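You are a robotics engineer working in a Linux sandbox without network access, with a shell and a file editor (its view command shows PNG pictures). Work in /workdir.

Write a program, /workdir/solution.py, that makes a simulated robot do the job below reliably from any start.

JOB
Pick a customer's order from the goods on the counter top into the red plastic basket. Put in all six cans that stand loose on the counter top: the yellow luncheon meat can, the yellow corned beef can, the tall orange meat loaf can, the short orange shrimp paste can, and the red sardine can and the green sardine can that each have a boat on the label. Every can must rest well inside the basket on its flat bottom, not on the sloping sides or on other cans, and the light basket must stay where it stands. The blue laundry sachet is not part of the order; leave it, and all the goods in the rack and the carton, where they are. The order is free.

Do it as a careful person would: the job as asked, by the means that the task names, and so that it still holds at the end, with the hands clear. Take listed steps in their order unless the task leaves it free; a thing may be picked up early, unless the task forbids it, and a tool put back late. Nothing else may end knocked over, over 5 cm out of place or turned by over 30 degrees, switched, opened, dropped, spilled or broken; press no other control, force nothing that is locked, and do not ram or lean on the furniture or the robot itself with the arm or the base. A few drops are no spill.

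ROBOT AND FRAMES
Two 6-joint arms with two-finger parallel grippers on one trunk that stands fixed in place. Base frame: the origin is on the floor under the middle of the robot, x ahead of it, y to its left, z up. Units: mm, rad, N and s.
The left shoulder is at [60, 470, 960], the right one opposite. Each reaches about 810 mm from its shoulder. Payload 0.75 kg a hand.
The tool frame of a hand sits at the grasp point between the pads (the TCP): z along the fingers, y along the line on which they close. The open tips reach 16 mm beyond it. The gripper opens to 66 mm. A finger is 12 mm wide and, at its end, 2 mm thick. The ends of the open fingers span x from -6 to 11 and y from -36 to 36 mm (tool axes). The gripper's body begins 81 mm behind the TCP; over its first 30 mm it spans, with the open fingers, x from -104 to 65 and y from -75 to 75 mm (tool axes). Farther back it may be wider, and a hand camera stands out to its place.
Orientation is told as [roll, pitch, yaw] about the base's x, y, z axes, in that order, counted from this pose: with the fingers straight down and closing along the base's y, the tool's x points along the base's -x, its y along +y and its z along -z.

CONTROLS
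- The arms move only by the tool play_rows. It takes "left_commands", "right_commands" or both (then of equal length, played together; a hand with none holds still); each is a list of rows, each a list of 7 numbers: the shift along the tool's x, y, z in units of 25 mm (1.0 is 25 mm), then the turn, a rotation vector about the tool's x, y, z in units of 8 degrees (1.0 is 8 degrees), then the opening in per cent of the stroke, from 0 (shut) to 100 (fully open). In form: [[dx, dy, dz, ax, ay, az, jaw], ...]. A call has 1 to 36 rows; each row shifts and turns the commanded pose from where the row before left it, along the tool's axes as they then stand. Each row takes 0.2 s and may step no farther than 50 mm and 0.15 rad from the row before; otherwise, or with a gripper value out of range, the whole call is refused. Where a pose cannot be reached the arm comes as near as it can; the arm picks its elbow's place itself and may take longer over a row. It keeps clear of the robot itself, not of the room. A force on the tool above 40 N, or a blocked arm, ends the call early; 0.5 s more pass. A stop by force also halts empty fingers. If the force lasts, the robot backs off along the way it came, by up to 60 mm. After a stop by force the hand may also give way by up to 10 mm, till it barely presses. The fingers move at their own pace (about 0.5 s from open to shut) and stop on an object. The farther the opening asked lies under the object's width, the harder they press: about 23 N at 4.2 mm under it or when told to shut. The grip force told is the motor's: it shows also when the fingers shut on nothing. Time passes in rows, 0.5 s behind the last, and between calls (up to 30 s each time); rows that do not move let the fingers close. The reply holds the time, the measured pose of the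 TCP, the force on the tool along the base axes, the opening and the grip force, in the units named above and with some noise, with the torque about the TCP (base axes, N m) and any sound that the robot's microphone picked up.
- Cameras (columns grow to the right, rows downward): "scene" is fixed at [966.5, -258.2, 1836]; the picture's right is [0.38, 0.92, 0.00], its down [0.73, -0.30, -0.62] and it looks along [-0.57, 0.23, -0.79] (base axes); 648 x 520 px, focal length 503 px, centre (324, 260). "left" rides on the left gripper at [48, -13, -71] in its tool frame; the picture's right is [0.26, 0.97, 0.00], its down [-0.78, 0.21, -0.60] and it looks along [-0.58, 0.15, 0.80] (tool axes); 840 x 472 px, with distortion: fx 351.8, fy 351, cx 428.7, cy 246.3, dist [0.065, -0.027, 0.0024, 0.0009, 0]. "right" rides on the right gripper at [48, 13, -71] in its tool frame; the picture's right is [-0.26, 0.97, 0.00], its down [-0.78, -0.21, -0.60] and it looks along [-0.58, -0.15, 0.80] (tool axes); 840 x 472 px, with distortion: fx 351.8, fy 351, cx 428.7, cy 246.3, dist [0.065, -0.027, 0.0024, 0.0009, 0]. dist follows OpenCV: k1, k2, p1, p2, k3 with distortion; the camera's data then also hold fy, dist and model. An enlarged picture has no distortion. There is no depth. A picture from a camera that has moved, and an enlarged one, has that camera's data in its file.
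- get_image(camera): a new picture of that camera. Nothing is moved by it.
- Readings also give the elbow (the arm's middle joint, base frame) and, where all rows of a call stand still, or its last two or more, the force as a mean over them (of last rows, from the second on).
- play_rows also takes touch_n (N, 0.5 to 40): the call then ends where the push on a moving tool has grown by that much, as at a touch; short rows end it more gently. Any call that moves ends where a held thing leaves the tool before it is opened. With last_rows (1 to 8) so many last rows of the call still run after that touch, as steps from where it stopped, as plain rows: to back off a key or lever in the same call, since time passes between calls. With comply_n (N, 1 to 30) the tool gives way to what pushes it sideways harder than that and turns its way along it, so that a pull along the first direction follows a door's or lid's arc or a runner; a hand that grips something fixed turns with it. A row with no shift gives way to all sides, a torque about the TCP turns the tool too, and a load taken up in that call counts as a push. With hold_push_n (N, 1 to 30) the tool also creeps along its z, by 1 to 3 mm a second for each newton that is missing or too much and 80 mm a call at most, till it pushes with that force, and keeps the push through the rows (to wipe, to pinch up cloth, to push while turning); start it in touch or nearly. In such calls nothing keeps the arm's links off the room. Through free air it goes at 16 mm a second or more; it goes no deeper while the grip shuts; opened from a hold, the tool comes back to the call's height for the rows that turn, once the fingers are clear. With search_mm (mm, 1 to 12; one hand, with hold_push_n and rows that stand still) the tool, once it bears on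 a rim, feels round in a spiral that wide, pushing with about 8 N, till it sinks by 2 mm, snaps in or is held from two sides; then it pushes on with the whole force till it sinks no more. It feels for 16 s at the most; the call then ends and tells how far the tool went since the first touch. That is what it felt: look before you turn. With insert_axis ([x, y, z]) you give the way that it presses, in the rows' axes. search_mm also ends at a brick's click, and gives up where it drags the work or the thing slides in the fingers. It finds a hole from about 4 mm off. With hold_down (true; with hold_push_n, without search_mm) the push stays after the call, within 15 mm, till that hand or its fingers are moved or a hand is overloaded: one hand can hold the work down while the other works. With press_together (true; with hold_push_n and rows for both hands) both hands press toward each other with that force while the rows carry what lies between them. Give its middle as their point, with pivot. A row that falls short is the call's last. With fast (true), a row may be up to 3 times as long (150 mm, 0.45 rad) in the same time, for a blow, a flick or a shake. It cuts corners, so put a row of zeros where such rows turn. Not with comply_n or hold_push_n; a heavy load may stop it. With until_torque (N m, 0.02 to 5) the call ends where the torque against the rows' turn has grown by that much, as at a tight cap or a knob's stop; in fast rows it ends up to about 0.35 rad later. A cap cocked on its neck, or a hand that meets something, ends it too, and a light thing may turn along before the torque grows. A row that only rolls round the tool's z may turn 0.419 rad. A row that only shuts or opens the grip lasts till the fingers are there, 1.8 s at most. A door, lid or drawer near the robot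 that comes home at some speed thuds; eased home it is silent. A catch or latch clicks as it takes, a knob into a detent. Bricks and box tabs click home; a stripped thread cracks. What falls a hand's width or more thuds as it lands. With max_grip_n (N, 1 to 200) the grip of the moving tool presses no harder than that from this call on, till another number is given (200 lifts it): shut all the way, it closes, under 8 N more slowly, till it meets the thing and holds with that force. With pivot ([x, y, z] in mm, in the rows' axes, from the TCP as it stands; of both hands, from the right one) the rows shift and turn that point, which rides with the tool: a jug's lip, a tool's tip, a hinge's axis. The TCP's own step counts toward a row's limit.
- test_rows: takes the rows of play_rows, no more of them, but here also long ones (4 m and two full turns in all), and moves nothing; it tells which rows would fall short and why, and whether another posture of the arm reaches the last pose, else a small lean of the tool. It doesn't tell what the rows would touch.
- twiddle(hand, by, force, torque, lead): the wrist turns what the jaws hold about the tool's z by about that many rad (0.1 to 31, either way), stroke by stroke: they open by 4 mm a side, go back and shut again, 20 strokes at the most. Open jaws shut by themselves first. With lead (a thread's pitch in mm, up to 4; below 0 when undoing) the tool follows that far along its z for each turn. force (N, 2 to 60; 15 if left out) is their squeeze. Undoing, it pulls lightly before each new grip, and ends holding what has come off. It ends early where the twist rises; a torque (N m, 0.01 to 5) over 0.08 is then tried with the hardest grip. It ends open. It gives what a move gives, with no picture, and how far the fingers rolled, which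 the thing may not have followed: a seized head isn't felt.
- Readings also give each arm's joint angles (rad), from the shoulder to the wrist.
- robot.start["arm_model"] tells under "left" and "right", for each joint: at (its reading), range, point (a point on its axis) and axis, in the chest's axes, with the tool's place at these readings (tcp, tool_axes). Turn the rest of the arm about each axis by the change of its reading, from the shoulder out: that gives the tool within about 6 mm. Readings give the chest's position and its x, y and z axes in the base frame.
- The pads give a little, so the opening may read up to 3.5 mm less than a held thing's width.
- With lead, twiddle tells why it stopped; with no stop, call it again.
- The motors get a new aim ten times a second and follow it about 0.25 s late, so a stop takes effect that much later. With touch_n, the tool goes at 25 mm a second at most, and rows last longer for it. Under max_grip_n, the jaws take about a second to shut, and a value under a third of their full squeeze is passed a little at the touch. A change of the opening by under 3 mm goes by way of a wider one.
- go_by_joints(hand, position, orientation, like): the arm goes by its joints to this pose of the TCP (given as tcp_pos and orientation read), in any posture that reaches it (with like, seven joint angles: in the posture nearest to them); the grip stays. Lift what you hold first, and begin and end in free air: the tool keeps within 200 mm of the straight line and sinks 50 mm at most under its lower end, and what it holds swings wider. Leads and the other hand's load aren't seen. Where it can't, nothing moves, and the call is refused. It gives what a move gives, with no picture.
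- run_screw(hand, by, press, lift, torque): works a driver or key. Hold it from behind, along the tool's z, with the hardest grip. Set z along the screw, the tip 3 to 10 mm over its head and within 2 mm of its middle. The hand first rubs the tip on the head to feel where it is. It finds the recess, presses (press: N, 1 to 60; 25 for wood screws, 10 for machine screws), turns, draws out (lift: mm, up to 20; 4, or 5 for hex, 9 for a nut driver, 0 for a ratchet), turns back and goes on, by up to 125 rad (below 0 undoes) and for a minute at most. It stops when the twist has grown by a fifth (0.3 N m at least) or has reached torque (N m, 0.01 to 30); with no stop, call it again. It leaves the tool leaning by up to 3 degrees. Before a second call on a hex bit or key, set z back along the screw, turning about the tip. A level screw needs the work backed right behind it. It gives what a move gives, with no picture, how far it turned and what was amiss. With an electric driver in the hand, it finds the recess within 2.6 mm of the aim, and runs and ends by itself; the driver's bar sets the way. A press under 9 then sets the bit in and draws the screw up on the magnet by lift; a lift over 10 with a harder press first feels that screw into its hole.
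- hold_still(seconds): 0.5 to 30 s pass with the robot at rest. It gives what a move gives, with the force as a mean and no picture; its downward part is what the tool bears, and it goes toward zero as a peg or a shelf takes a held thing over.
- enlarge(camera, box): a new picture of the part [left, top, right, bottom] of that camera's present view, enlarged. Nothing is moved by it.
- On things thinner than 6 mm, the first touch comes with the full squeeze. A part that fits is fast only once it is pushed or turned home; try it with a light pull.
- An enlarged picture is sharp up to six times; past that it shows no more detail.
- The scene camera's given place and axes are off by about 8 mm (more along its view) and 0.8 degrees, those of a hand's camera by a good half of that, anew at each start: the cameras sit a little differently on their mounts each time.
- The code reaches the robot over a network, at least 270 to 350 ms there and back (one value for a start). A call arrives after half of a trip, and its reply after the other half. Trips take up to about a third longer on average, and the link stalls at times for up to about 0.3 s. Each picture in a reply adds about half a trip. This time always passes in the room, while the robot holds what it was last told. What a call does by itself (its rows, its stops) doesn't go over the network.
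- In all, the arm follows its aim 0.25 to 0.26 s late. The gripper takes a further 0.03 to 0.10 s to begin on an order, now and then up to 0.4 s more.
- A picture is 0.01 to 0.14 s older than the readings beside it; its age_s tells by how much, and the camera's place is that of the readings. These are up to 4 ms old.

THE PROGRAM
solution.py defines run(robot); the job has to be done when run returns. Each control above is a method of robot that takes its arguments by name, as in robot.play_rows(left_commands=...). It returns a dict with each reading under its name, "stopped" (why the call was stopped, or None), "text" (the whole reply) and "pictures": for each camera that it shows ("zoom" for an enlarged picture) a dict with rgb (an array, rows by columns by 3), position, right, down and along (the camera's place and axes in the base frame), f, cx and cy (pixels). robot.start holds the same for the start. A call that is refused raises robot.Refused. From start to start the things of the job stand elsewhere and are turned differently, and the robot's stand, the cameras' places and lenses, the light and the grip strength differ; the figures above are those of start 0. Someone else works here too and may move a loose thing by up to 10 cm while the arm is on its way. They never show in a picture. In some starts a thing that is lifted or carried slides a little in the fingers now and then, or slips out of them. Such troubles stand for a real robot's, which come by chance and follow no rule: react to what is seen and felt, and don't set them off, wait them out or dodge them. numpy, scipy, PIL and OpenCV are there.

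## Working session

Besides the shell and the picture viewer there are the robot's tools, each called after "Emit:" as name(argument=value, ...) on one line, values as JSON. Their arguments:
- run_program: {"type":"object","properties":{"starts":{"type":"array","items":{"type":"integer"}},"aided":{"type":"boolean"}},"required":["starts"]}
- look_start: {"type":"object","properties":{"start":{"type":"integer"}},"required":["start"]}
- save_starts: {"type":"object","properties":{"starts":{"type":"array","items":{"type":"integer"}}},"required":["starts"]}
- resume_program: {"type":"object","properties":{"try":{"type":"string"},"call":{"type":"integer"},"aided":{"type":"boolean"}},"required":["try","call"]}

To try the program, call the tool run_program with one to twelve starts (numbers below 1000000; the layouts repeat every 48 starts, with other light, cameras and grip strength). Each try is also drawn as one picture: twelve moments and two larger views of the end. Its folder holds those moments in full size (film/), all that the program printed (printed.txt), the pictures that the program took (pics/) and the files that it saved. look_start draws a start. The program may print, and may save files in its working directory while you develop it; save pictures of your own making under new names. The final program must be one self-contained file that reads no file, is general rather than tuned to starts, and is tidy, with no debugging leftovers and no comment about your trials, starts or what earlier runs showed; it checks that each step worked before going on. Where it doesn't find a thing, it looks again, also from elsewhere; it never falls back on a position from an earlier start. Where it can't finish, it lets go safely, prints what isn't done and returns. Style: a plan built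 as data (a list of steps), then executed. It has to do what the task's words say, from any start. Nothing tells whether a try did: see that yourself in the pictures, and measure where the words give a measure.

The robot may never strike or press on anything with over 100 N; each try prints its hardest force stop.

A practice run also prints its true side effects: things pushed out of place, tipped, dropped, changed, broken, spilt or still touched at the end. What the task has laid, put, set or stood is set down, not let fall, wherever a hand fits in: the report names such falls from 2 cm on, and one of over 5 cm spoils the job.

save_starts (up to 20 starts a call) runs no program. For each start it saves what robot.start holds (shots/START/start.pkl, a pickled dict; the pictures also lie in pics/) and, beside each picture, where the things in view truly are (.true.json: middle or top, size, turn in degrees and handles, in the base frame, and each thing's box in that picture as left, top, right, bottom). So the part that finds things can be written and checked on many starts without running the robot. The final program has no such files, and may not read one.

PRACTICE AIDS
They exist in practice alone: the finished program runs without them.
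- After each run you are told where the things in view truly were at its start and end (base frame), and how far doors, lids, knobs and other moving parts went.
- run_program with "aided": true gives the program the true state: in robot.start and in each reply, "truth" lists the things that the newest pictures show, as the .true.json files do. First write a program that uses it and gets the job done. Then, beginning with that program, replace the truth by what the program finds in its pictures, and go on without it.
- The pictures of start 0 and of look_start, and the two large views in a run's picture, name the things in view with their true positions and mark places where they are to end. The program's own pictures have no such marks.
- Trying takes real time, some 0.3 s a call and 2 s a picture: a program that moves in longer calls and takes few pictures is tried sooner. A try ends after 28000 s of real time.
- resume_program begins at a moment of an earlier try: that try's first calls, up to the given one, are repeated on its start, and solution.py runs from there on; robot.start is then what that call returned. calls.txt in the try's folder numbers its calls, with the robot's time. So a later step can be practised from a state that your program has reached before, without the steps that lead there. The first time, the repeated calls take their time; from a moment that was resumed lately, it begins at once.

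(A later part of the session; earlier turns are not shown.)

```bash
cd /workdir && cat src/p3a_view.py src/p3b_find.py
```

```text
# ---------------------------------------------------------------- pictures

BLURS = np.array([0.6, 1.2, 2.4, 4.8, 9.6])
MAP_UNIT = np.float32(4000)         # maps are kept as whole numbers

COUNTER_RGB = (0.62, 0.55, 0.46)
COUNTER_SAMPLES = grid(np.arange(400, 700, 15), np.arange(-450, 600, 15), [COUNTER_Z])

# Least and greatest hue in degrees, least and greatest saturation, least brightness.
COLOURS = {"yellow": (33, 60, 0.56, 2, 0.25), "orange": (14, 28, 0.48, 2, 0.2), "red": (-15, 12, 0.48, 2, 0.1),
           "green": (85, 185, 0.16, 2, 0.04), "card": (24, 34, 0.42, 0.6, 0.15), "blue": (195, 235, 0.5, 2, 0.1),
           "bare": (22, 44, 0.12, 0.42, 0.2)}
GLARING_YELLOW = (50, 66, 0.3, 2, 0.45)     # where the picture is overexposed


def step(x):
    return np.clip(x + 0.5, 0, 1)


def edge_maps(rgb):
    """The slopes of a picture, with doubled angles: as they are, and compared with their surroundings."""
    slopes = 0
    for plane, weight in zip(cv2.split(cv2.cvtColor(rgb, cv2.COLOR_RGB2Lab)), (0.25, 0.375, 0.375)):
        x, y = cv2.Scharr(plane, -1, 1, 0, scale=weight), cv2.Scharr(plane, -1, 0, 1, scale=weight)
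        slopes += np.dstack([x * x - y * y, 2 * x * y])
    strength = np.sqrt(cv2.magnitude(*cv2.split(slopes))) + 1e-6
    slopes /= (strength * (cv2.GaussianBlur(strength, (0, 0), 3) * 2 + 14))[..., None]
    yield "edge", slopes
    yield "strength", strength / 1000


def colour_maps(rgb):
    hue, saturation, value = cv2.split(cv2.cvtColor(rgb, cv2.COLOR_RGB2HSV))
    hue = (hue + 60) % 360 - 60

    def within(first, last, low, high, bright):
        return (step(np.minimum(hue - first, last - hue) / 3) * step(value / bright - 1)
                * step(np.minimum(saturation - low, high - saturation) / 0.1))

    for name, limits in COLOURS.items():
        yield name, np.maximum(within(*limits), within(*GLARING_YELLOW) if name == "yellow" else 0)
    yield "dark", step((0.3 - value) / 0.3)
    yield "robot", np.float32((value < 0.42) & (saturation < 0.2))
    yield "open", np.ones_like(value)


def pick_out(image, pixels):
    flat = pixels.reshape(-1, pixels.shape[-1]).astype(np.complex64)
    values = np.concatenate([cv2.remap(image, part.real, part.imag, cv2.INTER_LINEAR)
                             for part in np.array_split(flat, len(flat) // 30000 + 1)])
    return values.reshape(pixels.shape + values.shape[2:])


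class View:
    """A picture with its camera, and maps of its edges and colours."""

    def __init__(self, picture):
        self.position = np.array(picture["position"], float)
        self.axes = Rotation.from_matrix([picture[k] for k in ("right", "down", "along")]).as_matrix()
        f, cx, cy = (picture[k] for k in ("f", "cx", "cy"))
        self.lens = np.array([[f, 0, cx], [0, picture.get("fy", f), cy], [0, 0, 1]])
        rgb = np.float32(picture["rgb"]) / 255
        if "dist" in picture:
            rgb = cv2.remap(rgb, *cv2.initUndistortRectifyMap(self.lens, np.array(picture["dist"], float), None, self.lens,
                                                              rgb.shape[1::-1], cv2.CV_32FC1),
                            cv2.INTER_LINEAR, borderMode=cv2.BORDER_REPLICATE)
        cv2.GaussianBlur(rgb, (0, 0), 0.7, rgb)
        rgb *= self.balance(rgb)
        self.maps = {(name, 0): np.int16(values * MAP_UNIT) for find in (edge_maps, colour_maps) for name, values in find(rgb)}

    def balance(self, rgb):
        """The gains that take out the camera's colour cast, judged by the bare counter."""
        rgb = pick_out(rgb, self.pixels(COUNTER_SAMPLES))
        bare = rgb[(rgb.min(1) > 0.55 * rgb.max(1)) & (rgb.max(1) > 0.35) & (rgb[:, 0] > rgb[:, 2])]
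        return COUNTER_RGB / np.median(bare, 0) if len(bare) > 40 else 1

    def carry(self, turn, shift):
        """Turns the camera about the origin, then shifts it."""
        self.position, self.axes = turn @ self.position + shift, self.axes @ turn.T

    def levelling(self):
        """The turn of the camera that brings the room's straight edges onto the base's axes."""
        power = (self.maps["strength", 0] * (1000 / MAP_UNIT)) ** 2
        slopes = unit(np.float32(self.maps["edge", 0])) * power[..., None]
        mean, total = (cv2.GaussianBlur(m, (0, 0), 2.5) for m in (slopes, power))
        curved = np.uint8(self.maps["robot", 0] + self.maps["red", 0] > 0.3 * MAP_UNIT)
        curved[[0, -1]] = curved[:, [0, -1]] = 1
        rows, columns = np.nonzero((length(mean) > 0.93 * total) & (power > 60)
                                   & (cv2.dilate(curved, np.ones((11, 11))) == 0))
        across = heading(np.arctan2(*mean[rows, columns].T[::-1]) / 2)
        planes = unit(np.c_[across, -dot(across, np.c_[columns, rows])] @ self.lens @ self.axes)
        vector = np.zeros(3)
        for slack in np.radians(np.geomspace(5, 0.7, 14)):
            normals = planes @ rotation(vector).T
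            nearest = np.eye(3)[abs(normals).argmin(1)]
            miss, slope = dot(normals, nearest), np.cross(normals, nearest)
            weighted = slope.T / (1 + (miss / slack) ** 2) ** 2
            vector -= np.linalg.solve(weighted @ slope + 0.1 * np.eye(3), weighted @ miss)
        return rotation(vector)

    def ignore(self, corners):
        """Blanks out something that is in the way, given its corners."""
        pixels = self.pixels(corners)
        hull = cv2.convexHull(np.int32(np.c_[pixels.real, pixels.imag]))
        for name in ("edge", "open"):
            cv2.fillConvexPoly(self.maps[name, 0], hull, (0, 0))
            cv2.polylines(self.maps[name, 0], [hull], True, (0, 0), 9)

    def scale(self, point):
        """Pixels to the millimetre at a point."""
        return self.lens[0, 0] / length(point - self.position)

    def pixels(self, points):
        """Picture places as complex numbers, column + row j."""
        seen = (points - self.position[..., None, :]) @ np.swapaxes(self.lens @ self.axes, -1, -2)
        return (seen[..., 0] + 1j * seen[..., 1]) / np.maximum(seen[..., 2], 1e-3)

    def sample(self, name, pixels, blur):
        if (name, blur) not in self.maps:
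            self.maps[name, blur] = cv2.GaussianBlur(self.maps[name, 0], (0, 0), blur)
        return pick_out(self.maps[name, blur], pixels) / MAP_UNIT

    def colour(self, name, points, blur):
        """The share of the points that show a colour."""
        return self.sample(name, self.pixels(points), blur).mean(-1)

    def edge(self, curve, blur):
        """How well a curve follows an edge: about 1 on a clear one, about 0 on bare or busy ground."""
        pixels = self.pixels(curve)
        edges = self.sample("edge", (pixels[..., 1:] + pixels[..., :-1]) / 2, blur)
        along = np.exp(2j * np.angle(np.diff(pixels)))
        return -(edges[..., 0] * along.real + edges[..., 1] * along.imag).mean(-1) * np.hypot(1, blur / 1.2)


def blur_for(doubt):
    return BLURS[abs(np.log(BLURS / (0.3 * doubt))).argmin()]


def fit(score, guess, spread, pixels_per_mm, rng, rounds=14, count=400):
    """Climbs to the best score from about a guess; returns the figures found and their score.

    The pictures are blurred at first to match the doubt in the first figures, which are places.
    """
    mean, spread = np.array(guess, float), np.array(spread, float)
    cover, best, best_score = np.diag(spread ** 2), mean, -np.inf
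    for _ in range(rounds):
        blur = blur_for(pixels_per_mm * np.sqrt(np.diag(cover)[:2].mean()))
        tries = np.vstack([best, rng.multivariate_normal(mean, cover, count)])
        order = np.argsort(0.01 * (((tries - guess) / spread) ** 2).sum(-1) - score(tries, blur))
        elite, best = tries[order[:count // 12]], tries[order[0]]
        mean, cover = elite.mean(0), 0.2 * cover + 0.8 * np.cov(elite.T)
    return best, float(score(best[None], BLURS[0])[0])


def best_fit(repeats, *problem, **options):
    return max((fit(*problem, **options) for _ in range(repeats)), key=lambda found: found[1])


def peaks(score, guesses, spread, pixels_per_mm, rng, count):
    """Climbs from the best few of many guesses, taking only one from each neighbourhood."""
    if not len(guesses):
        return []
    blur = blur_for(2 * spread[0] * pixels_per_mm)
    values = np.concatenate([score(part, blur) for part in np.array_split(guesses, len(guesses) // 2000 + 1)])
    found = []
    while len(found) < count and values.max() > -np.inf:
        guess = guesses[values.argmax()]
        found.append(fit(score, guess, spread, pixels_per_mm, rng, rounds=8, count=150))
        values[length(guesses[:, :2] - guess[:2]) < 6 * spread[0]] = -np.inf
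    return sorted(found, key=lambda peak: -peak[1])


class CanShape:
    """Curves on cans with these lid centres and axes, measured from the end that a camera faces."""

    def __init__(self, view, lid, axis, height):
        over = dot(view.position - lid, axis)[..., None]
        toward = view.position - lid - over * axis
        self.flipped, self.open = over < -height, (over > 0) | (over < -height)
        self.end, self.axis = lid - self.flipped * height * axis, np.where(self.flipped, -axis, axis)
        self.height, self.front = height, unit(toward)
        self.side = np.cross(self.axis, self.front)
        self.half = np.arccos(np.minimum(CAN_R / length(toward), 0.95))[..., None]
        self.end_on = np.clip((CAN_R + 18 - length(toward)) / 16, 0, 1) * self.open[..., 0]

    def points(self, angle, depth, radius=CAN_R - 0.4):
        angle, depth = np.broadcast_arrays(angle, depth)
        return (self.end[..., None, :] - depth[..., None] * self.axis[..., None, :]
                + radius * (np.cos(angle)[..., None] * self.front[..., None, :]
                            + np.sin(angle)[..., None] * self.side[..., None, :]))

    def near_arc(self, depth):
        return self.points(self.half * np.linspace(-1, 1, 13), depth)

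    def crest(self, beyond=0.0):
        """The outline of the nearer end against what lies behind it."""
        along = np.linspace(-1, 1, 19)
        angle = np.where(self.open, np.pi + (np.pi - self.half) * along, self.half * along)
        return self.points(angle, 0.5 - 0.5 * beyond, CAN_R - 0.4 + beyond)

    def flank(self, sign, beyond=0.0):
        return self.points(sign * self.half, np.linspace(4, self.height - 4, 11), CAN_R - 0.8 + beyond)

    def label(self, first=0.15, last=0.9):
        across, down = grid(np.linspace(-0.85, 0.85, 7), np.linspace(first, last, 5)).T
        return self.points(self.half * across, self.height * down)

    def face(self, radius, count=12):
        return self.points(np.linspace(0, 2 * np.pi, count), 2.0, radius)

    def along_outline(self, measure):
        """The weighted mean of some measure over the curves that show as edges. End on, only the crest does."""
        crest = measure(self.crest())
        whole = (0.26 * crest + 0.2 * measure(self.near_arc(3.5)) + 0.14 * measure(self.near_arc(self.height - 0.5))
                 + 0.2 * measure(self.flank(-1)) + 0.2 * measure(self.flank(1)))
        return whole + self.end_on * (0.8 * crest - whole)

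    def tab_sides(self):
        """The long sides of a pull tab on the nearer end, at every turn and a few heights."""
        x = np.linspace(-8, 19, 14)
        y = np.interp(x, (0, 11, 20), (8.4, 6.3, 2.3))
        turn, depth, aside = grid(np.radians(np.arange(0, 360, 5)), np.arange(0.5, 4), (-1.5, 0, 1.5)).T[..., None]
        return [self.points(turn + sign * np.arctan2(y, x), depth, np.hypot(x, y)[:, None])
                + aside[..., None] * self.side for sign in (-1, 1)]


# ---------------------------------------------------------------- finding things

GLIMPSED, SEEN, SURE = 0.38, 0.5, 0.62      # the least scores of a can
MIDDLE = np.array([450, 50, RIM_Z])


@dataclass
class Sighting:
    can: Can
    score: float
    view: View

    def clashes(self, other):
        """Whether the two cannot both be true."""
        a, b = (line(can.foot, can.lid, 7)[2:5] for can in (self.can, other.can))
        lids = self.view.pixels(np.array([self.can.lid, other.can.lid]))
        return (length(a[:, None, :2] - b[:, :2]).min() < 2 * CAN_R - 10
                or self.view is other.view and abs(lids[0] - lids[1]) < 15 * self.view.scale(self.can.lid))

    def bears_out(self, other):
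        """Whether this one shows the same can from elsewhere."""
        return (min(self.score, other.score) > GLIMPSED and self.can.kind == other.can.kind
                and length(self.view.position - other.view.position) > 50
                and length(self.can.middle - other.can.middle) < 12 and abs(dot(self.can.axis, other.can.axis)) > 0.95)


def finger_edges(opening, reach):
    """For either finger, the ends of its outline's edges in the tool frame: (finger, edge, end, xyz)."""
    far, near, outer = np.array([[-1.7, 0, 16], [7.8, 0, 16], [7.8, 3, 16]]) + (0, opening / 2, 0)
    edges = np.array([(far, near), (far, far + np.multiply((-0.347, 0.093, -1), reach)),
                      (outer, outer + np.multiply((0.22, 0.377, -1), reach))])
    return np.array([edges * (1, side, 1) for side in (-1, 1)])


def finger_score(view, shift, blur):
    """How well the open fingers' outline fits a view in the tool frame, if the camera sits off by a shift."""
    total = 0
    for side, edges in zip((-1, 1), finger_edges(STROKE, 30)):
        for ends, inward in zip(edges, ((0, 0, -2), (2, 0, 0), (-1.4, -1.4 * side, 0))):
            curve = line(*ends, 13) - shift[:, None]
            total += (view.edge(curve, blur) + view.colour("dark", curve + inward, blur)
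                      - view.colour("dark", curve - inward, blur)) / 6
    return total


def counter_grid(spacing, *more):
    return grid(np.arange(230, 760, spacing), np.arange(-580, 780, spacing), *more)


def basket_score(view, pose, blur):
    """How well a basket's outline parts red from the rest. A fourth figure in the pose raises it."""
    rise = pose[..., 3:].sum(-1, keepdims=True)
    rings = [at_height(oval(pose[..., :3], axes, 90), z + rise) for axes, z in
             ((RIM_AXES, RIM_Z - RIM_R), (HANDLE_AXES, HANDLE_Z - RIM_R), (np.add(FLOOR_AXES, 1), COUNTER_Z + 2))]
    rim, handle, foot = (view.pixels(ring) for ring in rings)
    outward = 1j * np.exp(1j * np.angle(np.roll(rim, -1, -1) - np.roll(rim, 1, -1)))
    depth = ((rings[0] - view.position[..., None, :]) * view.axes[..., None, 2, :]).sum(-1)
    raised = np.maximum(((handle - rim) / outward).real * (np.arange(90) >= 45), 0)
    outline = rim + outward * np.maximum(raised + RIM_R * view.lens[0, 0] / depth, ((foot - rim) / outward).real)
    inside, outside = (view.sample("red", outline + side * (1 + blur) * outward, blur) for side in (-1, 1))
    return (inside - outside).mean(-1)


def find_basket(view, height_doubt, rng):
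    """The basket's pose and its seeming height over the counter, or None."""
    guesses = counter_grid(12, np.arange(0, np.pi, np.pi / 10), [0])
    guesses = guesses[view.colour("red", at_height(oval(guesses[:, :3], RIM_AXES, 12), RIM_Z), BLURS[2]) > 0.4]
    if not len(guesses):
        return None
    score, scale = partial(basket_score, view), view.scale(np.r_[guesses[0, :2], RIM_Z])
    rough, _ = peaks(score, guesses, (10, 10, 0.2, height_doubt), scale, rng, 2)[0]
    pose, value = max((fit(score, rough + (0, 0, turn, 0), (6, 6, 0.1, height_doubt), scale, rng, rounds=20)
                       for turn in (0, np.pi) * 2), key=lambda found: found[1])
    return pose if value > 0.4 else None


def carton_score(view, xy, blur):
    """How well a carton's flaps fit the brown in a view."""
    (x, y), total = CARTON_HALF, 0
    flaps = [[(-x, s * y, 100), (x, s * y, 100), (x, s * (y + SIDE_FLAP), 92), (-x, s * (y + SIDE_FLAP), 92)] for s in (-1, 1)]
    flaps.append([(-x, -y, 100), (-x, y, 100), (-x - FRONT_FLAP, y, 14), (-x - FRONT_FLAP, -y, 14)])
    for corners, weight in zip(np.array(flaps, float), (1.5, 0.5, 0.5)):
        origin = at_height(xy, COUNTER_Z)[:, None]
        for k in range(4):
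            side = origin + line(corners[k - 1], corners[k], 15)
            inward = corners[(k + 1) % 4] - corners[k]
            inward *= 5 / length(inward)
            total += weight / 4 * (view.edge(side, blur) + view.colour("card", side + inward, blur)
                                   - view.colour("card", side - inward, blur))
            total += weight / 8 * view.colour("card", side + 5 * inward, blur)
    return total


def find_carton(views, rng):
    def score(xy, blur):
        return sum(carton_score(view, xy, blur) for view in views)

    guesses = grid(np.arange(600, 900, 8), np.arange(150, 700, 8))
    xy, value = peaks(score, guesses, (6, 6), views[0].scale(np.array([700, 300, CARTON_Z])), rng, 3)[0]
    return xy if value > 0.9 else None


def find_sachet(view):
    spots = grid(np.arange(450, 800, 5), np.arange(-350, 500, 5))
    blue = view.colour("blue", at_height(oval(at_height(spots, 0), 18, 8), COUNTER_Z + 5), BLURS[2])
    return spots[blue > 0.8 * blue.max()].mean(0) if blue.max() > 0.4 else None


def label_score(view, can):
    """A bonus where a can's side has the colour of its kind and its lid has not, else a penalty.

    A part of the tall orange can looks like the short one, but the colour goes on beyond it.
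    """
    shape = CanShape(view, can.lid, can.axis, can.height)
    side, lid = (view.colour(can.colour, points, BLURS[0]) for points in (shape.label(), shape.face(17)))
    beyond = view.colour("orange", shape.label(1.12, 1.4), BLURS[0]) if can.kind == "short" else 0
    return 0.5 * np.minimum(side, 0.15) + 0.4 * np.minimum(side, 0.45) - 0.4 * lid - np.minimum(beyond, 0.3) - 0.1


def can_score(view, can, blur):
    return CanShape(view, can.lid, can.axis, can.height).along_outline(partial(view.edge, blur=blur))


def lid_score(view, can, blur):
    return view.edge(CanShape(view, can.lid, can.axis, can.height).face(CAN_R - 0.4, 40), blur)


def shows(view, can, colour):
    """The share of a can's place in the picture that has some colour."""
    shape = CanShape(view, can.lid, can.axis, can.height)
    return view.colour(colour, shape.face(15) if can.in_basket else shape.label(), BLURS[0])


def ends_are_right(view, lid, axis, height):
    """Whether the pull tab is at the end taken for the lid; None where neither end shows well."""
    shape = CanShape(view, lid, axis, height)
    if dot(unit(view.position - shape.end), shape.axis) < 0.3 or view.colour("open", shape.face(15), 0) < 0.9:
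        return None
    has_tab = sum(view.edge(side, BLURS[0]) for side in shape.tab_sides()).max() > 0.48
    return has_tab != shape.flipped.item()


def known_cans(view, scene, kinds, rng):
    """Sightings of the scene's cans about where they should be. Of packed ones only the lids show."""
    for can in (can for can in scene.cans if can.kind in kinds):
        def at(pose):
            return replace(can, xy=pose[..., :2], lying=None if can.upright else pose[..., 2])

        def score(poses, blur):
            return (lid_score if can.packed else can_score)(view, at(poses), blur)

        pose, value = best_fit(3, score, np.r_[can.xy, can.lying or 0], (4, 4, 0.1), view.scale(can.lid), rng,
                               rounds=9, count=150)
        if not can.packed:
            yield Sighting(at(pose), value + label_score(view, at(pose)) + 0.1, view)
        elif value > 0.38 and length(pose[:2] - can.xy) > 8:
            inside = depth_inside(scene.basket, FLOOR_AXES, pose[:2]) > CAN_R - 2
            yield Sighting(replace(at(pose), packed=inside), value + 0.2, view)
        else:
            hidden = can.top < RIM_Z and shows(view, can, "red") < 0.85
            yield Sighting(can, max(value + 0.25, hidden * (SURE + 0.01)), view)


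def zones(view, scene):
    """The places in a view where a can may be: (on the counter, False) and (in the basket, True)."""
    spots = counter_grid(4)
    spots = spots[view.sample("open", view.pixels(at_height(spots, COUNTER_Z + CAN_R)[:, None]), 0)[:, 0] > 0]
    if scene.carton is not None:
        spots = spots[(abs(spots - scene.carton) > np.add(CARTON_HALF, 15)).any(1)]
    depth = depth_inside(scene.basket, RIM_AXES, spots)
    return (spots[depth < -12], False), (spots[depth > CAN_R], True)


def standing_cans(view, scene, kinds, rng):
    for (spots, in_basket), alike in product(zones(view, scene), (kinds - {"short"}, kinds & {"short"})):
        def score(xy, blur):
            return can_score(view, Can(min(alike), xy, in_basket), blur)

        for xy, value in peaks(score, spots, (3, 3), view.scale(MIDDLE), rng, 14 - 7 * in_basket) if alike else ():
            for can in (Can(kind, xy, in_basket) for kind in sorted(alike)):
                yield Sighting(can, value + label_score(view, can), view)


def lying_cans(view, scene, kinds, rng):
    """Where no end shows, the foot is taken to be the end nearer to where the can toppled."""
    for (spots, in_basket), kind in product(zones(view, scene), sorted(kinds)):
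        def score(poses, blur):
            can = Can(kind, poses[:, :2], in_basket, poses[:, 2])
            return can_score(view, can, blur) + label_score(view, can)

        if len(spots):
            middles = at_height(oval(spots, 20, 8), COUNTER_Z + CAN_R)
            spots = spots[view.colour(Can(kind, spots).colour, middles, BLURS[2]) > 0.15]
        guesses = np.vstack([at_height(spots, turn) for turn in np.arange(0, np.pi, np.pi / 14)])
        for pose, value in peaks(score, guesses, (3, 3, 0.12), view.scale(MIDDLE), rng, 6):
            can = Can(kind, pose[:2], in_basket, pose[2])
            right = ends_are_right(view, can.lid, can.axis, can.height)
            can.ends_known = right is not None
            if right is None:
                ways = [can.xy - old.xy for old in scene.cans if old.kind == kind and not old.packed]
                right = dot(min(ways, key=length, default=0), heading(can.lying)) >= 0
            can.lying += 0 if right else np.pi
            yield Sighting(can, value - 0.08, view)


def choose(sightings, least):
    """The best sightings that do not clash and that the order has room for."""
    chosen = []
    for new in sorted(sightings, key=lambda sighting: -sighting.score):
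        if (new.score > least and new.can.kind in lacking(old.can for old in chosen)
                and not any(new.clashes(old) for old in chosen)):
            chosen.append(new)
    return chosen


def pinpoint(view, can, lid, axis, doubt, sway, rng):
    """The lid and the axis of a can close by, from a guess at both, and the clearness of its outline.

    A seam or the rim's inner edge can pass for the outline, so what lies just beyond it counts too.
    """
    guess, spread, scale = np.r_[lid, axis], np.r_[doubt, sway], view.scale(lid)

    def score(tries, blur):
        shape = CanShape(view, tries[:, :3], unit(tries[:, 3:]), can.height)
        beyond = sum(view.colour(can.colour, shape.flank(sign, 1.5 + blur / scale), blur) for sign in (-1, 1))
        beyond += view.edge(shape.crest(1.2), BLURS[0]) * (blur < scale / 2)
        return (shape.along_outline(partial(view.edge, blur=blur)) - 0.1 * beyond
                - 0.012 * (((tries - guess) / spread) ** 2).sum(-1))

    fine = np.minimum(spread, np.repeat((2.0, 0.06), 3))
    rough = peaks(score, guess + spread * rng.normal(size=(5000, 6)), fine, scale, rng, 4)[0][0]
    best, _ = best_fit(3, score, rough, fine, scale, rng, rounds=10, count=250)
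    shape = CanShape(view, best[:3], unit(best[3:]), can.height)
    edges, shown = (shape.along_outline(partial(measure, blur=BLURS[0]))
                    for measure in (view.edge, partial(view.colour, "open")))
    return best[:3], unit(best[3:]), edges / max(shown, 0.5)
```

```bash
cd /workdir && cat src/p3c_eyes.py src/p4_arm.py; cat aid.py t/ed.py
```

```text
class Eyes:
    """Takes the pictures, and keeps what is known of how the cameras truly sit."""

    def __init__(self, robot, arms, rng):
        self.robot, self.rng = robot, rng
        self.shift = np.zeros(3)                                # of the scene camera
        self.drift = {hand: np.zeros(3) for hand in HANDS}      # from surveyed places to an arm's readings
        self.mounts = {}
        for hand, arm in arms.items():
            view = View(robot.start["pictures"][hand])
            tcp, axes = read_pose(robot.start, hand)
            view.carry(axes.T, -tcp @ axes)
            shift, _ = best_fit(3, partial(finger_score, view), np.zeros(3), (6, 6, 6), 3.5, rng)
            self.mounts[hand] = view.position + shift, view.axes

    def scene_view(self, sharp=True):
        """The scene camera's view; a sharp one is put together from its enlarged quarters."""
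        picture = self.robot.get_image(camera="scene")["pictures"]["scene"]
        if sharp:
            whole = np.float32(picture["rgb"])
            high, wide = whole.shape[0] // 2, whole.shape[1] // 2
            rgb = np.zeros((4 * high, 4 * wide, 3), np.float32)
            for top, left in product((high, 0), (wide, 0)):
                picture = self.robot.enlarge(camera="scene", box=[left, top, left + wide, top + high])["pictures"]["zoom"]
                part = np.float32(picture["rgb"])
                gain = np.median((whole[top:top + high, left:left + wide] + 1) / (part[::2, ::2] + 1))
                rgb[2 * top:2 * (top + high), 2 * left:2 * (left + wide)] = part * gain
            picture = {**picture, "rgb": rgb}
        view = View(picture)
        view.position += self.shift
        return view

    def hand_view(self, arm):
        """A hand camera's view, placed by the arm's readings, with the fingers blanked out."""
        view = View(self.robot.get_image(camera=arm.hand)["pictures"][arm.hand])
        view.position, view.axes = self.mounts[arm.hand]
        for finger in finger_edges(arm.read("grip_width"), 62):
            view.ignore(finger.reshape(-1, 3))
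        view.carry(arm.axes, arm.tcp)
        return view

    def level_view(self, arm):
        """A hand's view from high up, levelled by the room's edges, and the turn that this took."""
        view, wrist = self.hand_view(arm), arm.tcp - HAND * arm.axes[:, 2]
        turn = view.levelling()
        view.carry(turn, wrist - turn @ wrist - self.drift[arm.hand])
        return view, turn

    def calibrate(self, arm, basket):
        """From a look at the basket, learns how far a hand is from where its readings put it."""
        view, turn = self.level_view(arm)
        pose, value = best_fit(3, partial(basket_score, view), np.r_[basket, 0], (9, 9, 0.05, 6),
                               view.scale(at_height(basket[:2], RIM_Z)), self.rng, rounds=18)
        if value < 0.35:
            raise NotThere(f"the {arm.hand} hand does not see the basket")
        arm.offsets += np.linalg.solve(wrist_axes(arm.hand, arm.tcp, arm.axes).T, Rotation.from_matrix(turn).as_rotvec())
        self.drift[arm.hand] += at_height(pose[:2] - basket[:2], 0)
        view.position -= np.r_[pose[:2] - basket[:2], pose[3]]
        return view

    def follow_basket(self, view, scene, slack):
        """The scene with the basket, and what it holds, where a view shows it to be more than `slack` off."""
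        pose = find_basket(view, 0.5, self.rng)
        if pose is None:
            return scene
        turn = wrap(2 * (pose[2] - scene.basket[2])) / 2
        if length(pose[:2] - scene.basket[:2]) + 20 * abs(turn) < slack:
            return scene
        cans = [replace(can, xy=pose[:2] + turned(can.xy - scene.basket[:2], turn)) if can.in_basket else can
                for can in scene.cans]
        return replace(scene, basket=pose[:3], cans=cans)

    def check_unmoved(self, scene):
        view = self.scene_view(sharp=False)
        if self.follow_basket(view, scene, 14) is not scene:
            raise Trouble("the basket has been moved")
        for can in scene.cans:
            if not can.in_basket and shows(view, can, "bare") > 0.75:
                raise Trouble(f"the {can.kind} can has been moved")

    def locate(self, arm, can, lid, axis, doubt, least=0.36):
        """The lid and the axis of a can before an open hand. A can found to lie the other way is marked so."""
        view, sway = self.hand_view(arm), (0.03, 0.03, 0.001) if can.upright else (0.07, 0.07, 0.02)
        finds = [pinpoint(view, can, lid, axis, (doubt, doubt, 4), sway, self.rng)]
        if finds[0][2] < 0.55:
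            finds.append(pinpoint(view, can, lid, axis, (14, 14, 6), sway, self.rng))
        lid, axis, clearness = max(finds, key=lambda found: found[2])
        if clearness < least:
            raise NotThere(f"the {arm.hand} hand does not see the {can.kind} can")
        if not can.upright and not can.ends_known:
            right = ends_are_right(view, lid, axis, can.height)
            can.ends_known = right is not None
            if can.ends_known and not right:
                can.lying += np.pi
                raise Trouble(f"the {can.kind} can lies the other way round")
        return lid, axis

    def follow_load(self, arm, can):
        """Brings the held can's place in the fingers up to date, where it is clearly seen to have slid down."""
        axis = arm.axes @ arm.load_axis
        lid, seen, clearness = pinpoint(self.hand_view(arm), can, arm.place + can.height * axis, axis,
                                        (2.5, 2.5, 9), 0.04 - 0.03 * abs(axis), self.rng)
        slide = (lid - can.height * seen - arm.place)[2]
        if clearness > 0.64 and abs(slide) > 3.5:
            arm.bear(arm.place + slide * UP, axis if axis[2] > 0.7 else seen)


# ---------------------------------------------------------------- moving

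def read_pose(reading, hand):
    turn = Rotation.from_euler("xyz", reading[f"{hand}_orientation"]).as_matrix()
    return np.array(reading[f"{hand}_tcp_pos"], float), turn @ tool_axes(0, 0)


class Arm:
    """Steers a point that rides with the tool: the TCP, or the foot of a held can.

    `pose` is the TCP and the tool angles last aimed at; `wish` holds those angles as they were
    asked for, before any leaning out for reach.
    """

    def __init__(self, robot, hand):
        self.robot, self.hand, self.reading = robot, hand, robot.start
        self.offsets = np.zeros(3)      # how far the wrist joints truly stand from their readings
        self.point, self.load_axis = np.zeros(3), np.zeros(3)
        self.opening = STROKE
        self.start_afresh()

    def read(self, name):
        return np.array(self.reading[f"{self.hand}_{name}"], float)

    @property
    def tcp(self):
        return flexed(self.hand, *read_pose(self.reading, self.hand), self.offsets)[0]

    @property
    def axes(self):
        return flexed(self.hand, *read_pose(self.reading, self.hand), self.offsets)[1]

    @property
    def place(self):
        """Where the steered point is, by the readings."""
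        return self.tcp + self.axes @ self.point

    @property
    def aim(self):
        """Where the steered point is meant to be."""
        return self.pose[0] + tool_axes(*self.pose[1]) @ self.point

    @property
    def span(self):
        return length(posture(self.hand, *read_pose(self.reading, self.hand))[1])

    def holds(self):
        return self.opening == 0 and 2 * CAN_R - 8 < self.read("grip_width") < 2 * CAN_R + 4

    def bear(self, foot, axis):
        """From now on steers the foot of a can, which the fingers keep midway between them."""
        self.point, self.load_axis = (foot - self.tcp) @ self.axes * (1, 0, 1), unit(axis @ self.axes * (1, 0, 1))

    def clear_z(self, angles):
        """The height of the steered point at which the hand and its load pass over everything."""
        axes = tool_axes(*angles)
        lowest = ((hand_points(STROKE, 9.0) - self.point) @ axes[2]).min() - 10
        return HOVER_Z + max(-lowest, CAN_R * length((axes @ self.load_axis)[:2]))

    def unwound(self, angles, place):
        ahead = bearing(self.hand, place)
        return np.r_[ahead + wrap(angles[0] - ahead), angles[1:]]

    def start_afresh(self):
        """Sets the command to the pose that is read, so that later rows start from a known one."""
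        self.command, self.wish = read_pose(self.reading, self.hand), self.unwound(tool_angles(self.axes), self.tcp)
        self.pose, self.bends, self.lag = (self.tcp, self.wish), self.hinges(*self.command)[0], np.zeros(2)
        with suppress(self.robot.Refused):
            self.reading = self.robot.go_by_joints(
                hand=self.hand, position=self.command[0].tolist(), orientation=self.read("orientation").tolist(),
                like=self.read("joint angles").tolist())

    def hinges(self, tcp, axes):
        """The angles of shoulder and elbow in a pose, the elbow's place and the axis of both."""
        elbow, wrist, side = posture(self.hand, tcp, axes)
        upper, fore = (np.arctan2(dot(np.cross(UP, link), side), link[2]) for link in (elbow, wrist - elbow))
        return np.array([upper, (fore - upper) % (2 * np.pi)]), SHOULDER[self.hand] + elbow, side

    def leaning_out(self, place, angles):
        """The pose that has the point at a place, leaning out no more than the reach needs."""
        yaw, tilt, roll = angles
        tilts = tilt + np.radians(np.arange(0, 25, 0.25)) * np.sign(np.cos(yaw - bearing(self.hand, place)) + tilt)
        axes = tool_axes(yaw, tilts, roll)
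        tcps = place - axes @ self.point
        wrists = posture(self.hand, tcps, axes)[1]
        best = np.maximum(length(wrists), REACH).argmin()
        excess = max(length(wrists[best]) - REACH - 4, 0)
        return tcps[best] - excess * unit(wrists[best]), np.array([yaw, tilts[best], roll])

    def path(self, place, angles, speed):
        """Poses on the way to a place, one for each row. A long way is an arc round the shoulder."""
        shoulder, start = SHOULDER[self.hand][:2], self.aim
        polar = [(length(end[:2] - shoulder), bearing(self.hand, end), end[2]) for end in (start, place)]
        far = length(np.subtract(*polar) * (1, max(polar)[0], 1))
        share = np.linspace(0, 1, int(max(far / (0.2 * speed), length(angles - self.wish) / 0.09)) + 2)[1:, None]
        share -= 0.5 * np.sin(2 * np.pi * share) / (2 * np.pi)
        out, way, z = (polar[0] + share * np.subtract(polar[1], polar[0])).T
        places = at_height(shoulder + out[:, None] * heading(way), z) if far > 130 else start + share * (place - start)
        return [self.leaning_out(*pose) for pose in zip(places, self.wish + share * (angles - self.wish))]

    def leading(self, tcp, angles):
        """The command for a pose. Shoulder and elbow trail theirs, by more when they lift."""
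        tcp, axes = flexed(self.hand, tcp, tool_axes(*angles), -self.offsets)
        bends, elbow, side = self.hinges(tcp, axes)
        reach = length(tcp[:2] - SHOULDER[self.hand][:2]) / 1000
        least = np.array([0.003, 0.0]) + self.holds() * reach * np.array([0.012, 0.006])
        most = least + (0.007 + 0.06 * reach, 0.014)
        self.bends, self.lag = bends, np.clip(self.lag - 10 * (bends - self.bends), least, most)
        for centre, lag in ((elbow, self.lag[1]), (SHOULDER[self.hand], self.lag[0])):
            lift = rotation(-lag * side)
            tcp, axes = centre + lift @ (tcp - centre), lift @ axes
        return tcp, axes

    def rows_to(self, pose):
        (tcp, axes), self.command, self.pose = self.command, self.leading(*pose), pose
        shift, turn = self.command[0] - tcp, Rotation.from_matrix(axes.T @ self.command[1]).as_rotvec()
        parts = int(max(length(shift) / 48, length(turn) / 0.145)) + 1
        return [np.r_[(axes @ rotation(turn * k / parts)).T @ shift / parts / 25, turn / parts / np.radians(8),
                      100 * self.opening / STROKE].tolist() for k in range(parts)]

    def play(self, poses):
        """Plays the poses as rows; returns why the arm stopped early, or None."""
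        rows = [row for pose in poses for row in self.rows_to(pose)]
        for first in range(0, len(rows), 36):
            try:
                self.reading = self.robot.play_rows(**{f"{self.hand}_commands": rows[first:first + 36]})
                stopped = self.reading["stopped"] or next((key for key in self.reading if "out of reach" in key), None)
            except self.robot.Refused as refusal:
                stopped = str(refusal)
            if stopped:
                self.start_afresh()
                return stopped
        return None

    def grip(self, opening):
        self.opening, self.point, self.load_axis = opening, np.zeros(3), np.zeros(3)
        if self.play([self.pose] * 2):
            self.play([self.pose] * 2)

    def go(self, place, angles=None, speed=150):
        """Moves the steered point. At full stretch friction alone can stop the arm, so there it goes on."""
        angles = self.wish if angles is None else self.unwound(angles, place)
        holding, nearest, patience = self.holds(), np.inf, 3
        while patience:
            poses, self.wish = self.path(place, angles, speed), angles
            stopped = self.play(poses)
            if holding and not self.holds():
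                raise Trouble("the can slipped out of the fingers")
            gap = length(place - self.place) + 100 * length(angles - self.wish)
            if not stopped or gap < 10:
                self.wish = angles
                return
            patience = patience - (gap > nearest - 8) if self.span > REACH - 25 else 0
            nearest, speed = min(nearest, gap), min(speed, 60)
        raise Stopped(f"the {self.hand} arm was stopped: {stopped}")

    def creep(self, place, angles=None, speed=45):
        """A short move near things, aimed off by what the arm missed last time."""
        self.go(place + np.clip(self.aim - self.place, -5, 5), angles, speed)

    def rise(self, z):
        """Straight up, till the readings show that height."""
        for _ in range(3):
            if self.place[2] < z - 6:
                self.go(self.aim + UP * (z - self.place[2]), speed=90)

    def sink(self, place, speed=45):
        """Down to a place; tells whether it got there. Friction yields to a second push, a solid thing does not."""
        with suppress(Stopped):
            self.creep(place, speed=speed)
            for _ in range(3):
                height = self.place[2]
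                if height > place[2] + 16:
                    self.go(self.aim - 12 * UP, speed=25)
                if self.place[2] > height - 4:
                    break
        return self.place[2] < place[2] + 19

    def overlook(self, point, z):
        """Holds the open hand at a height, with a point in the clear part of its camera's picture."""
        yaw, tilts = bearing(self.hand, point), np.arange(-0.3, 0.9, 0.02)
        axes = tool_axes(yaw, tilts)
        camera = axes @ CAMERA
        back = (z + camera[:, 2] - point[2]) * np.tan(tilts + 0.42)
        tcps = at_height(point[:2] - back[:, None] * heading(yaw) - camera[:, :2], z)
        cramped = dot(tcps[:, :2] - SHOULDER[self.hand][:2], heading(yaw)) < 215
        best = (abs(tilts - 0.3) + np.maximum(stretch(self.hand, tcps, axes) - REACH + 25, 0) + 100 * cramped).argmin()
        self.go(tcps[best], np.array([yaw, tilts[best], 0]), speed=220)

    def park(self):
        """Up and aside, over the robot's own base and out of the scene camera's way."""
        yaw = -1.45 if self.hand == "left" else 1.45
        persist(self.rise, self.clear_z(self.wish) + 25)
        persist(self.go, np.r_[SHOULDER[self.hand][:2] + 215 * heading(yaw), PARK_Z], np.array([yaw, 0.1, 0]), 220)
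        self.start_afresh()


import sys, pickle, numpy as np, dev
sys.path.insert(0,'/workdir')
import main as M
np.set_printoptions(suppress=True,precision=1,linewidth=200)
class Spy:
    def __init__(s,robot):
        s.robot=robot; s.start=robot.start; s.Refused=robot.Refused; s.n=0; s.log=[]; s.things={}; s.notes=[]; s.locs=[]; s.sachet=None; s.absorb(robot.start); s.tag=''; s.t=0
    def absorb(s,r):
        T=r.get('truth',[]); b=[t for t in T if t['name']=='plastic basket']
        if b: s.things['basket']=b[0]
        c=dev.carton_of(T)
        for t in T:
            if 'sachet' in t['name'] and abs(t['centre'][2]-925)<8 and t['centre'][1]<250: s.sachet=t
        if c is not None: s.things['carton']=c
        for t in T:
            if t['name'].endswith(' can') and 'fish' not in t['name']:
                n=t['name']
                if n.startswith('boat'):
                    if 'red' not in s.things and t['centre'][1]>s.things['basket']['centre'][1]: n='red'
                    elif 'green' not in s.things and t['centre'][1]<s.things['basket']['centre'][1]: n='green'
                    else:
                        two=[u for u in T if u['name']==t['name']]
                        d=lambda u,k: np.linalg.norm(np.array(u['centre'])-s.things[k]['centre']) if k in s.things else 1e4
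                        n=min(('red','green'),key=lambda k:d(t,k))
                        if len(two)==2:
                            o=[u for u in two if u is not t][0]
                            if d(o,n)<d(t,n): n='green' if n=='red' else 'red'
                s.things[n]=t
    def __getattr__(s,name):
        def f(**k):
            r=getattr(s.robot,name)(**k); s.n+=1; s.absorb(r); s.t=r.get('time',s.t)
            e={a:b for a,b in r.items() if a not in('pictures','text','truth')}
            s.log.append(dict(n=s.n,call=name,args=k,reply=e,things=dict(s.things),tag=s.tag,sachet=s.sachet,truth=r.get('truth') if r.get('pictures') else None,pics={c:{a:b for a,b in p.items() if a!='rgb'} for c,p in r.get('pictures',{}).items()}))
            if r.get('stopped') or any('out of reach' in k for k in r): log('   STOP',s.n,r.get('stopped'),[(k,r[k]) for k in r if 'out of reach' in k])
            snd=[l for l in r['text'].split('\n') if 'sound' in l or 'heard' in l]
            if snd: log('   SOUND',s.n,snd)
            return r
        return f
    def save(s): pickle.dump(s.log,open('log.pkl','wb')); pickle.dump(s.locs,open('locs.pkl','wb'))
def cans(spy): return {n:t for n,t in spy.things.items() if n not in('basket','carton')}

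import time, traceback
def log(*a): print(*a,file=open('notes.txt','a'))
SPY=None
def desc(c): return '%s%s%s%s'%(c.kind,np.round(c.xy).astype(int).tolist(),'P' if c.packed else 'B' if c.in_basket else '','' if c.upright else ' lying %.0f%s'%(np.degrees(c.lying),'!' if c.ends_known else '?'))
def truth_of(can,near=None):
    C=[(n,t) for n,t in cans(SPY).items() if dev.KIND.get(n,n)==can.kind]
    if not C: return None
    xy=can.xy if near is None else near
    return min(C,key=lambda nt:np.linalg.norm(np.array(nt[1]['centre'][:2])-xy))[1]
def wrap(cls,name,before=None,after=None,tag=None):
    f=getattr(cls,name)
    def g(*a,**k):
        old=SPY.tag
        if tag: SPY.tag=tag(*a,**k) if callable(tag) else tag
        if before: before(*a,**k)
        try: r=f(*a,**k)
        finally: SPY.tag=old
        if after: after(r,*a,**k)
        return r
    setattr(cls,name,g)
def install():
    M.print=lambda *a: (log('!!',SPY.n,*a),print(*a))
    def after_survey(r,p):
        out=[]
        for c in p.scene.cans:
            t=truth_of(c); out.append(desc(c)+('' if t is None else ' e%.0f'%np.linalg.norm(np.array(t['centre'][:2])-c.xy)+(' TILT%.0f'%t['tilt'] if t['tilt']>3 else '')))
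        log('SURVEY',SPY.n,'t%.0f cpu%.0f'%(SPY.t,time.process_time()),'; '.join(out),'| scores',LAST.get('choose'))
    wrap(M.Picker,'survey',after=after_survey,tag='survey')
    def after_choose(r,s,least):
        if least==M.SEEN: LAST['choose']=[round(float(n.score),2) for n in r]
    wrap(M,'choose',after=after_choose)
    def after_fix(r,p):
        b=SPY.things.get('basket'); sc=p.scene
        log('FIX',SPY.n,'basket',sc.basket[:2],'%.0f'%np.degrees(sc.basket[2]),None if b is None else (np.array(b['centre'][:2]),b['yaw']),'carton',sc.carton,SPY.things.get('carton'),'sachet',sc.sachet,'shift',p.eyes.shift,'drift',p.eyes.drift,'twist',[np.degrees(a.offsets) for a in p.arms.values()])
    wrap(M.Picker,'find_fixtures',after=after_fix,tag='fix')
    wrap(M.Picker,'look_at',before=lambda p,xy,hand=None:log('  look_at',SPY.n,xy,hand),tag='look')
    def before_move(p,m):
        LAST['move']=m; k=LAST['k']=LAST.get('k',-1)+1
        if INJECT: inject(p,m,k)
        log('MOVE',SPY.n,'t%.0f'%SPY.t,m.hand,desc(m.can),np.degrees(m.pick),'->',desc(m.goal),np.degrees(m.place),'depth',m.depth,m.shy,'slant'*m.slanting,'drawn'*m.drawn)
    wrap(M.Picker,'carry_out',before=before_move)
    def after_pin(r,view,can,lid,axis,doubt,sway,rng): LAST['pin']=(r,lid,axis); LAST.setdefault('pins',[]).append(r)
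    wrap(M,'pinpoint',after=after_pin)
    def after_loc(r,e,arm,can,lid,axis,doubt,least=0):
        t=truth_of(can); l,a=r; c=max(p[2] for p in LAST['pins']); yaw=arm.wish[0]
        log('   loc',SPY.n,'d%d clear %.2f'%(doubt,c),'moved',l-lid,'lid-tcp',np.r_[M.turned((l-arm.place)[:2],-yaw),(l-arm.place)[2]],'err',arm.place-arm.aim,'' if t is None else ('seen-true',l-a*can.height/2-t['centre']))
    def before_loc(e,arm,can,lid,axis,doubt,least=0):
        LAST['pins']=[]; SPY.locs.append(dict(n=SPY.n+1,hand=arm.hand,mount=e.mounts[arm.hand],axes=arm.axes,tcp=arm.tcp,w=arm.read('grip_width'),can=M.replace(can),lid=lid,axis=axis,doubt=doubt))
    wrap(M.Eyes,'locate',before=before_loc,after=after_loc,tag='locate')
    _loc=M.Eyes.locate
    def late(e,arm,can,lid,axis,doubt,least=0.36):
        l,a=_loc(e,arm,can,lid,axis,doubt,least)
        if doubt==11 and 'late' in LAST:
            d=LAST.pop('late'); l=l+np.r_[d,0]; log('## INJECT late',d)
        return l,a
    M.Eyes.locate=late
    def after_fb(r,e,view,scene,slack):
        if r is not scene: log('   basket moved',SPY.n,slack,r.basket-scene.basket,np.degrees(r.basket[2]))
    wrap(M.Eyes,'follow_basket',after=after_fb)
    def before_load(e,arm,can): LAST['point']=arm.point.copy()
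    def after_load(r,e,arm,can):
        (l,a,c),l0,a0=LAST['pin']; t=truth_of(can,arm.place[:2]); d=(l-can.height*a)-(l0-can.height*a0)
        log('   load',SPY.n,'clear %.2f'%c,'foot moved',d,'axis',np.degrees(a-a0),'TAKEN' if (arm.point!=LAST['point']).any() else '','err',arm.place-arm.aim,'w',arm.read('grip_width'),'' if t is None else ('true-read',np.array(t['centre'])-M.UP*can.height/2-arm.place,'tilt',t['tilt']))
    wrap(M.Eyes,'follow_load',before=before_load,after=after_load,tag='load')
    def before_grip(arm,opening):
        if opening: log('   open',SPY.n,'place',arm.place,'err',arm.place-arm.aim,'F',arm.read('contact_force'))
    def after_grip(r,arm,opening):
        if not opening: log('   shut',SPY.n,'w',arm.read('grip_width'),'F',arm.read('contact_force'))
    wrap(M.Arm,'grip',before=before_grip,after=after_grip)
    def after_plan(r,scene,rng): log('PLAN',SPY.n,'cpu%.0f'%time.process_time(),[(m.hand[0],m.can.kind,desc(m.goal)) for m in r])
    wrap(M,'make_plan',after=after_plan)
    def verdict(p):
        b=SPY.things.get('basket')
        if b:
            b=np.array([*b['centre'][:2],np.radians(b['yaw'])])
            log('END t%.0f calls %d cpu %.0f'%(SPY.t,SPY.n,time.process_time()),[(dev.KIND.get(n,n),round(float(M.depth_inside(b,M.FLOOR_AXES,np.array(t['centre'][:2])))-27,1),t['tilt'],t['foot_top_z'][0]) for n,t in cans(SPY).items()])
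    wrap(M.Picker,'report',before=verdict)
LAST={}
import os
INJECT=os.path.exists('/workdir/inject.on')
RNG=np.random.default_rng()
def inject(p,m,k):
    sc=p.scene; c=sc.nearest(m.can); rest=sc.swapping(c)
    def free(far):
        D=far*M.heading(RNG.uniform(0,7,40)); g=M.clearance(rest,M.at_height(c.xy+D,M.RIM_Z))
        ok=(g>55)&(M.depth_inside(sc.basket,M.RIM_AXES,c.xy+D)<0)
        return D[ok.argmax()] if ok.any() else D[g.argmax()]
    if k in(0,2,6) and not c.in_basket:
        d=free({0:RNG.uniform(50,100),2:RNG.uniform(15,45),6:RNG.uniform(25,70)}[k]); xy=c.xy+d; c.xy=xy; m.can=M.replace(m.can,xy=xy); log('## INJECT can belief',d)
    if k in(4,8):
        LAST['late']=free(RNG.uniform(15,60))
    if k==5:
        d=RNG.uniform(20,80)*M.heading(RNG.uniform(0,7)); log('## INJECT basket belief',d)
        sc.basket=sc.basket+np.r_[d,0]
        for o in sc.cans:
            if o.in_basket: o.xy=o.xy+d
        if m.goal.in_basket: m.goal=M.replace(m.goal,xy=m.goal.xy+d)
def run(robot):
    global SPY
    SPY=Spy(robot); install()
    try: M.run(SPY)
    except Exception:
        log(traceback.format_exc()); raise
    finally: SPY.save()
def edit(p,*pairs):
    p='/workdir/'+p; s=open(p).read()
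    for a,b in pairs:
        assert s.count(a)==1,(p,a,s.count(a))
        s=s.replace(a,b)
    open(p,'w').write(s)
```

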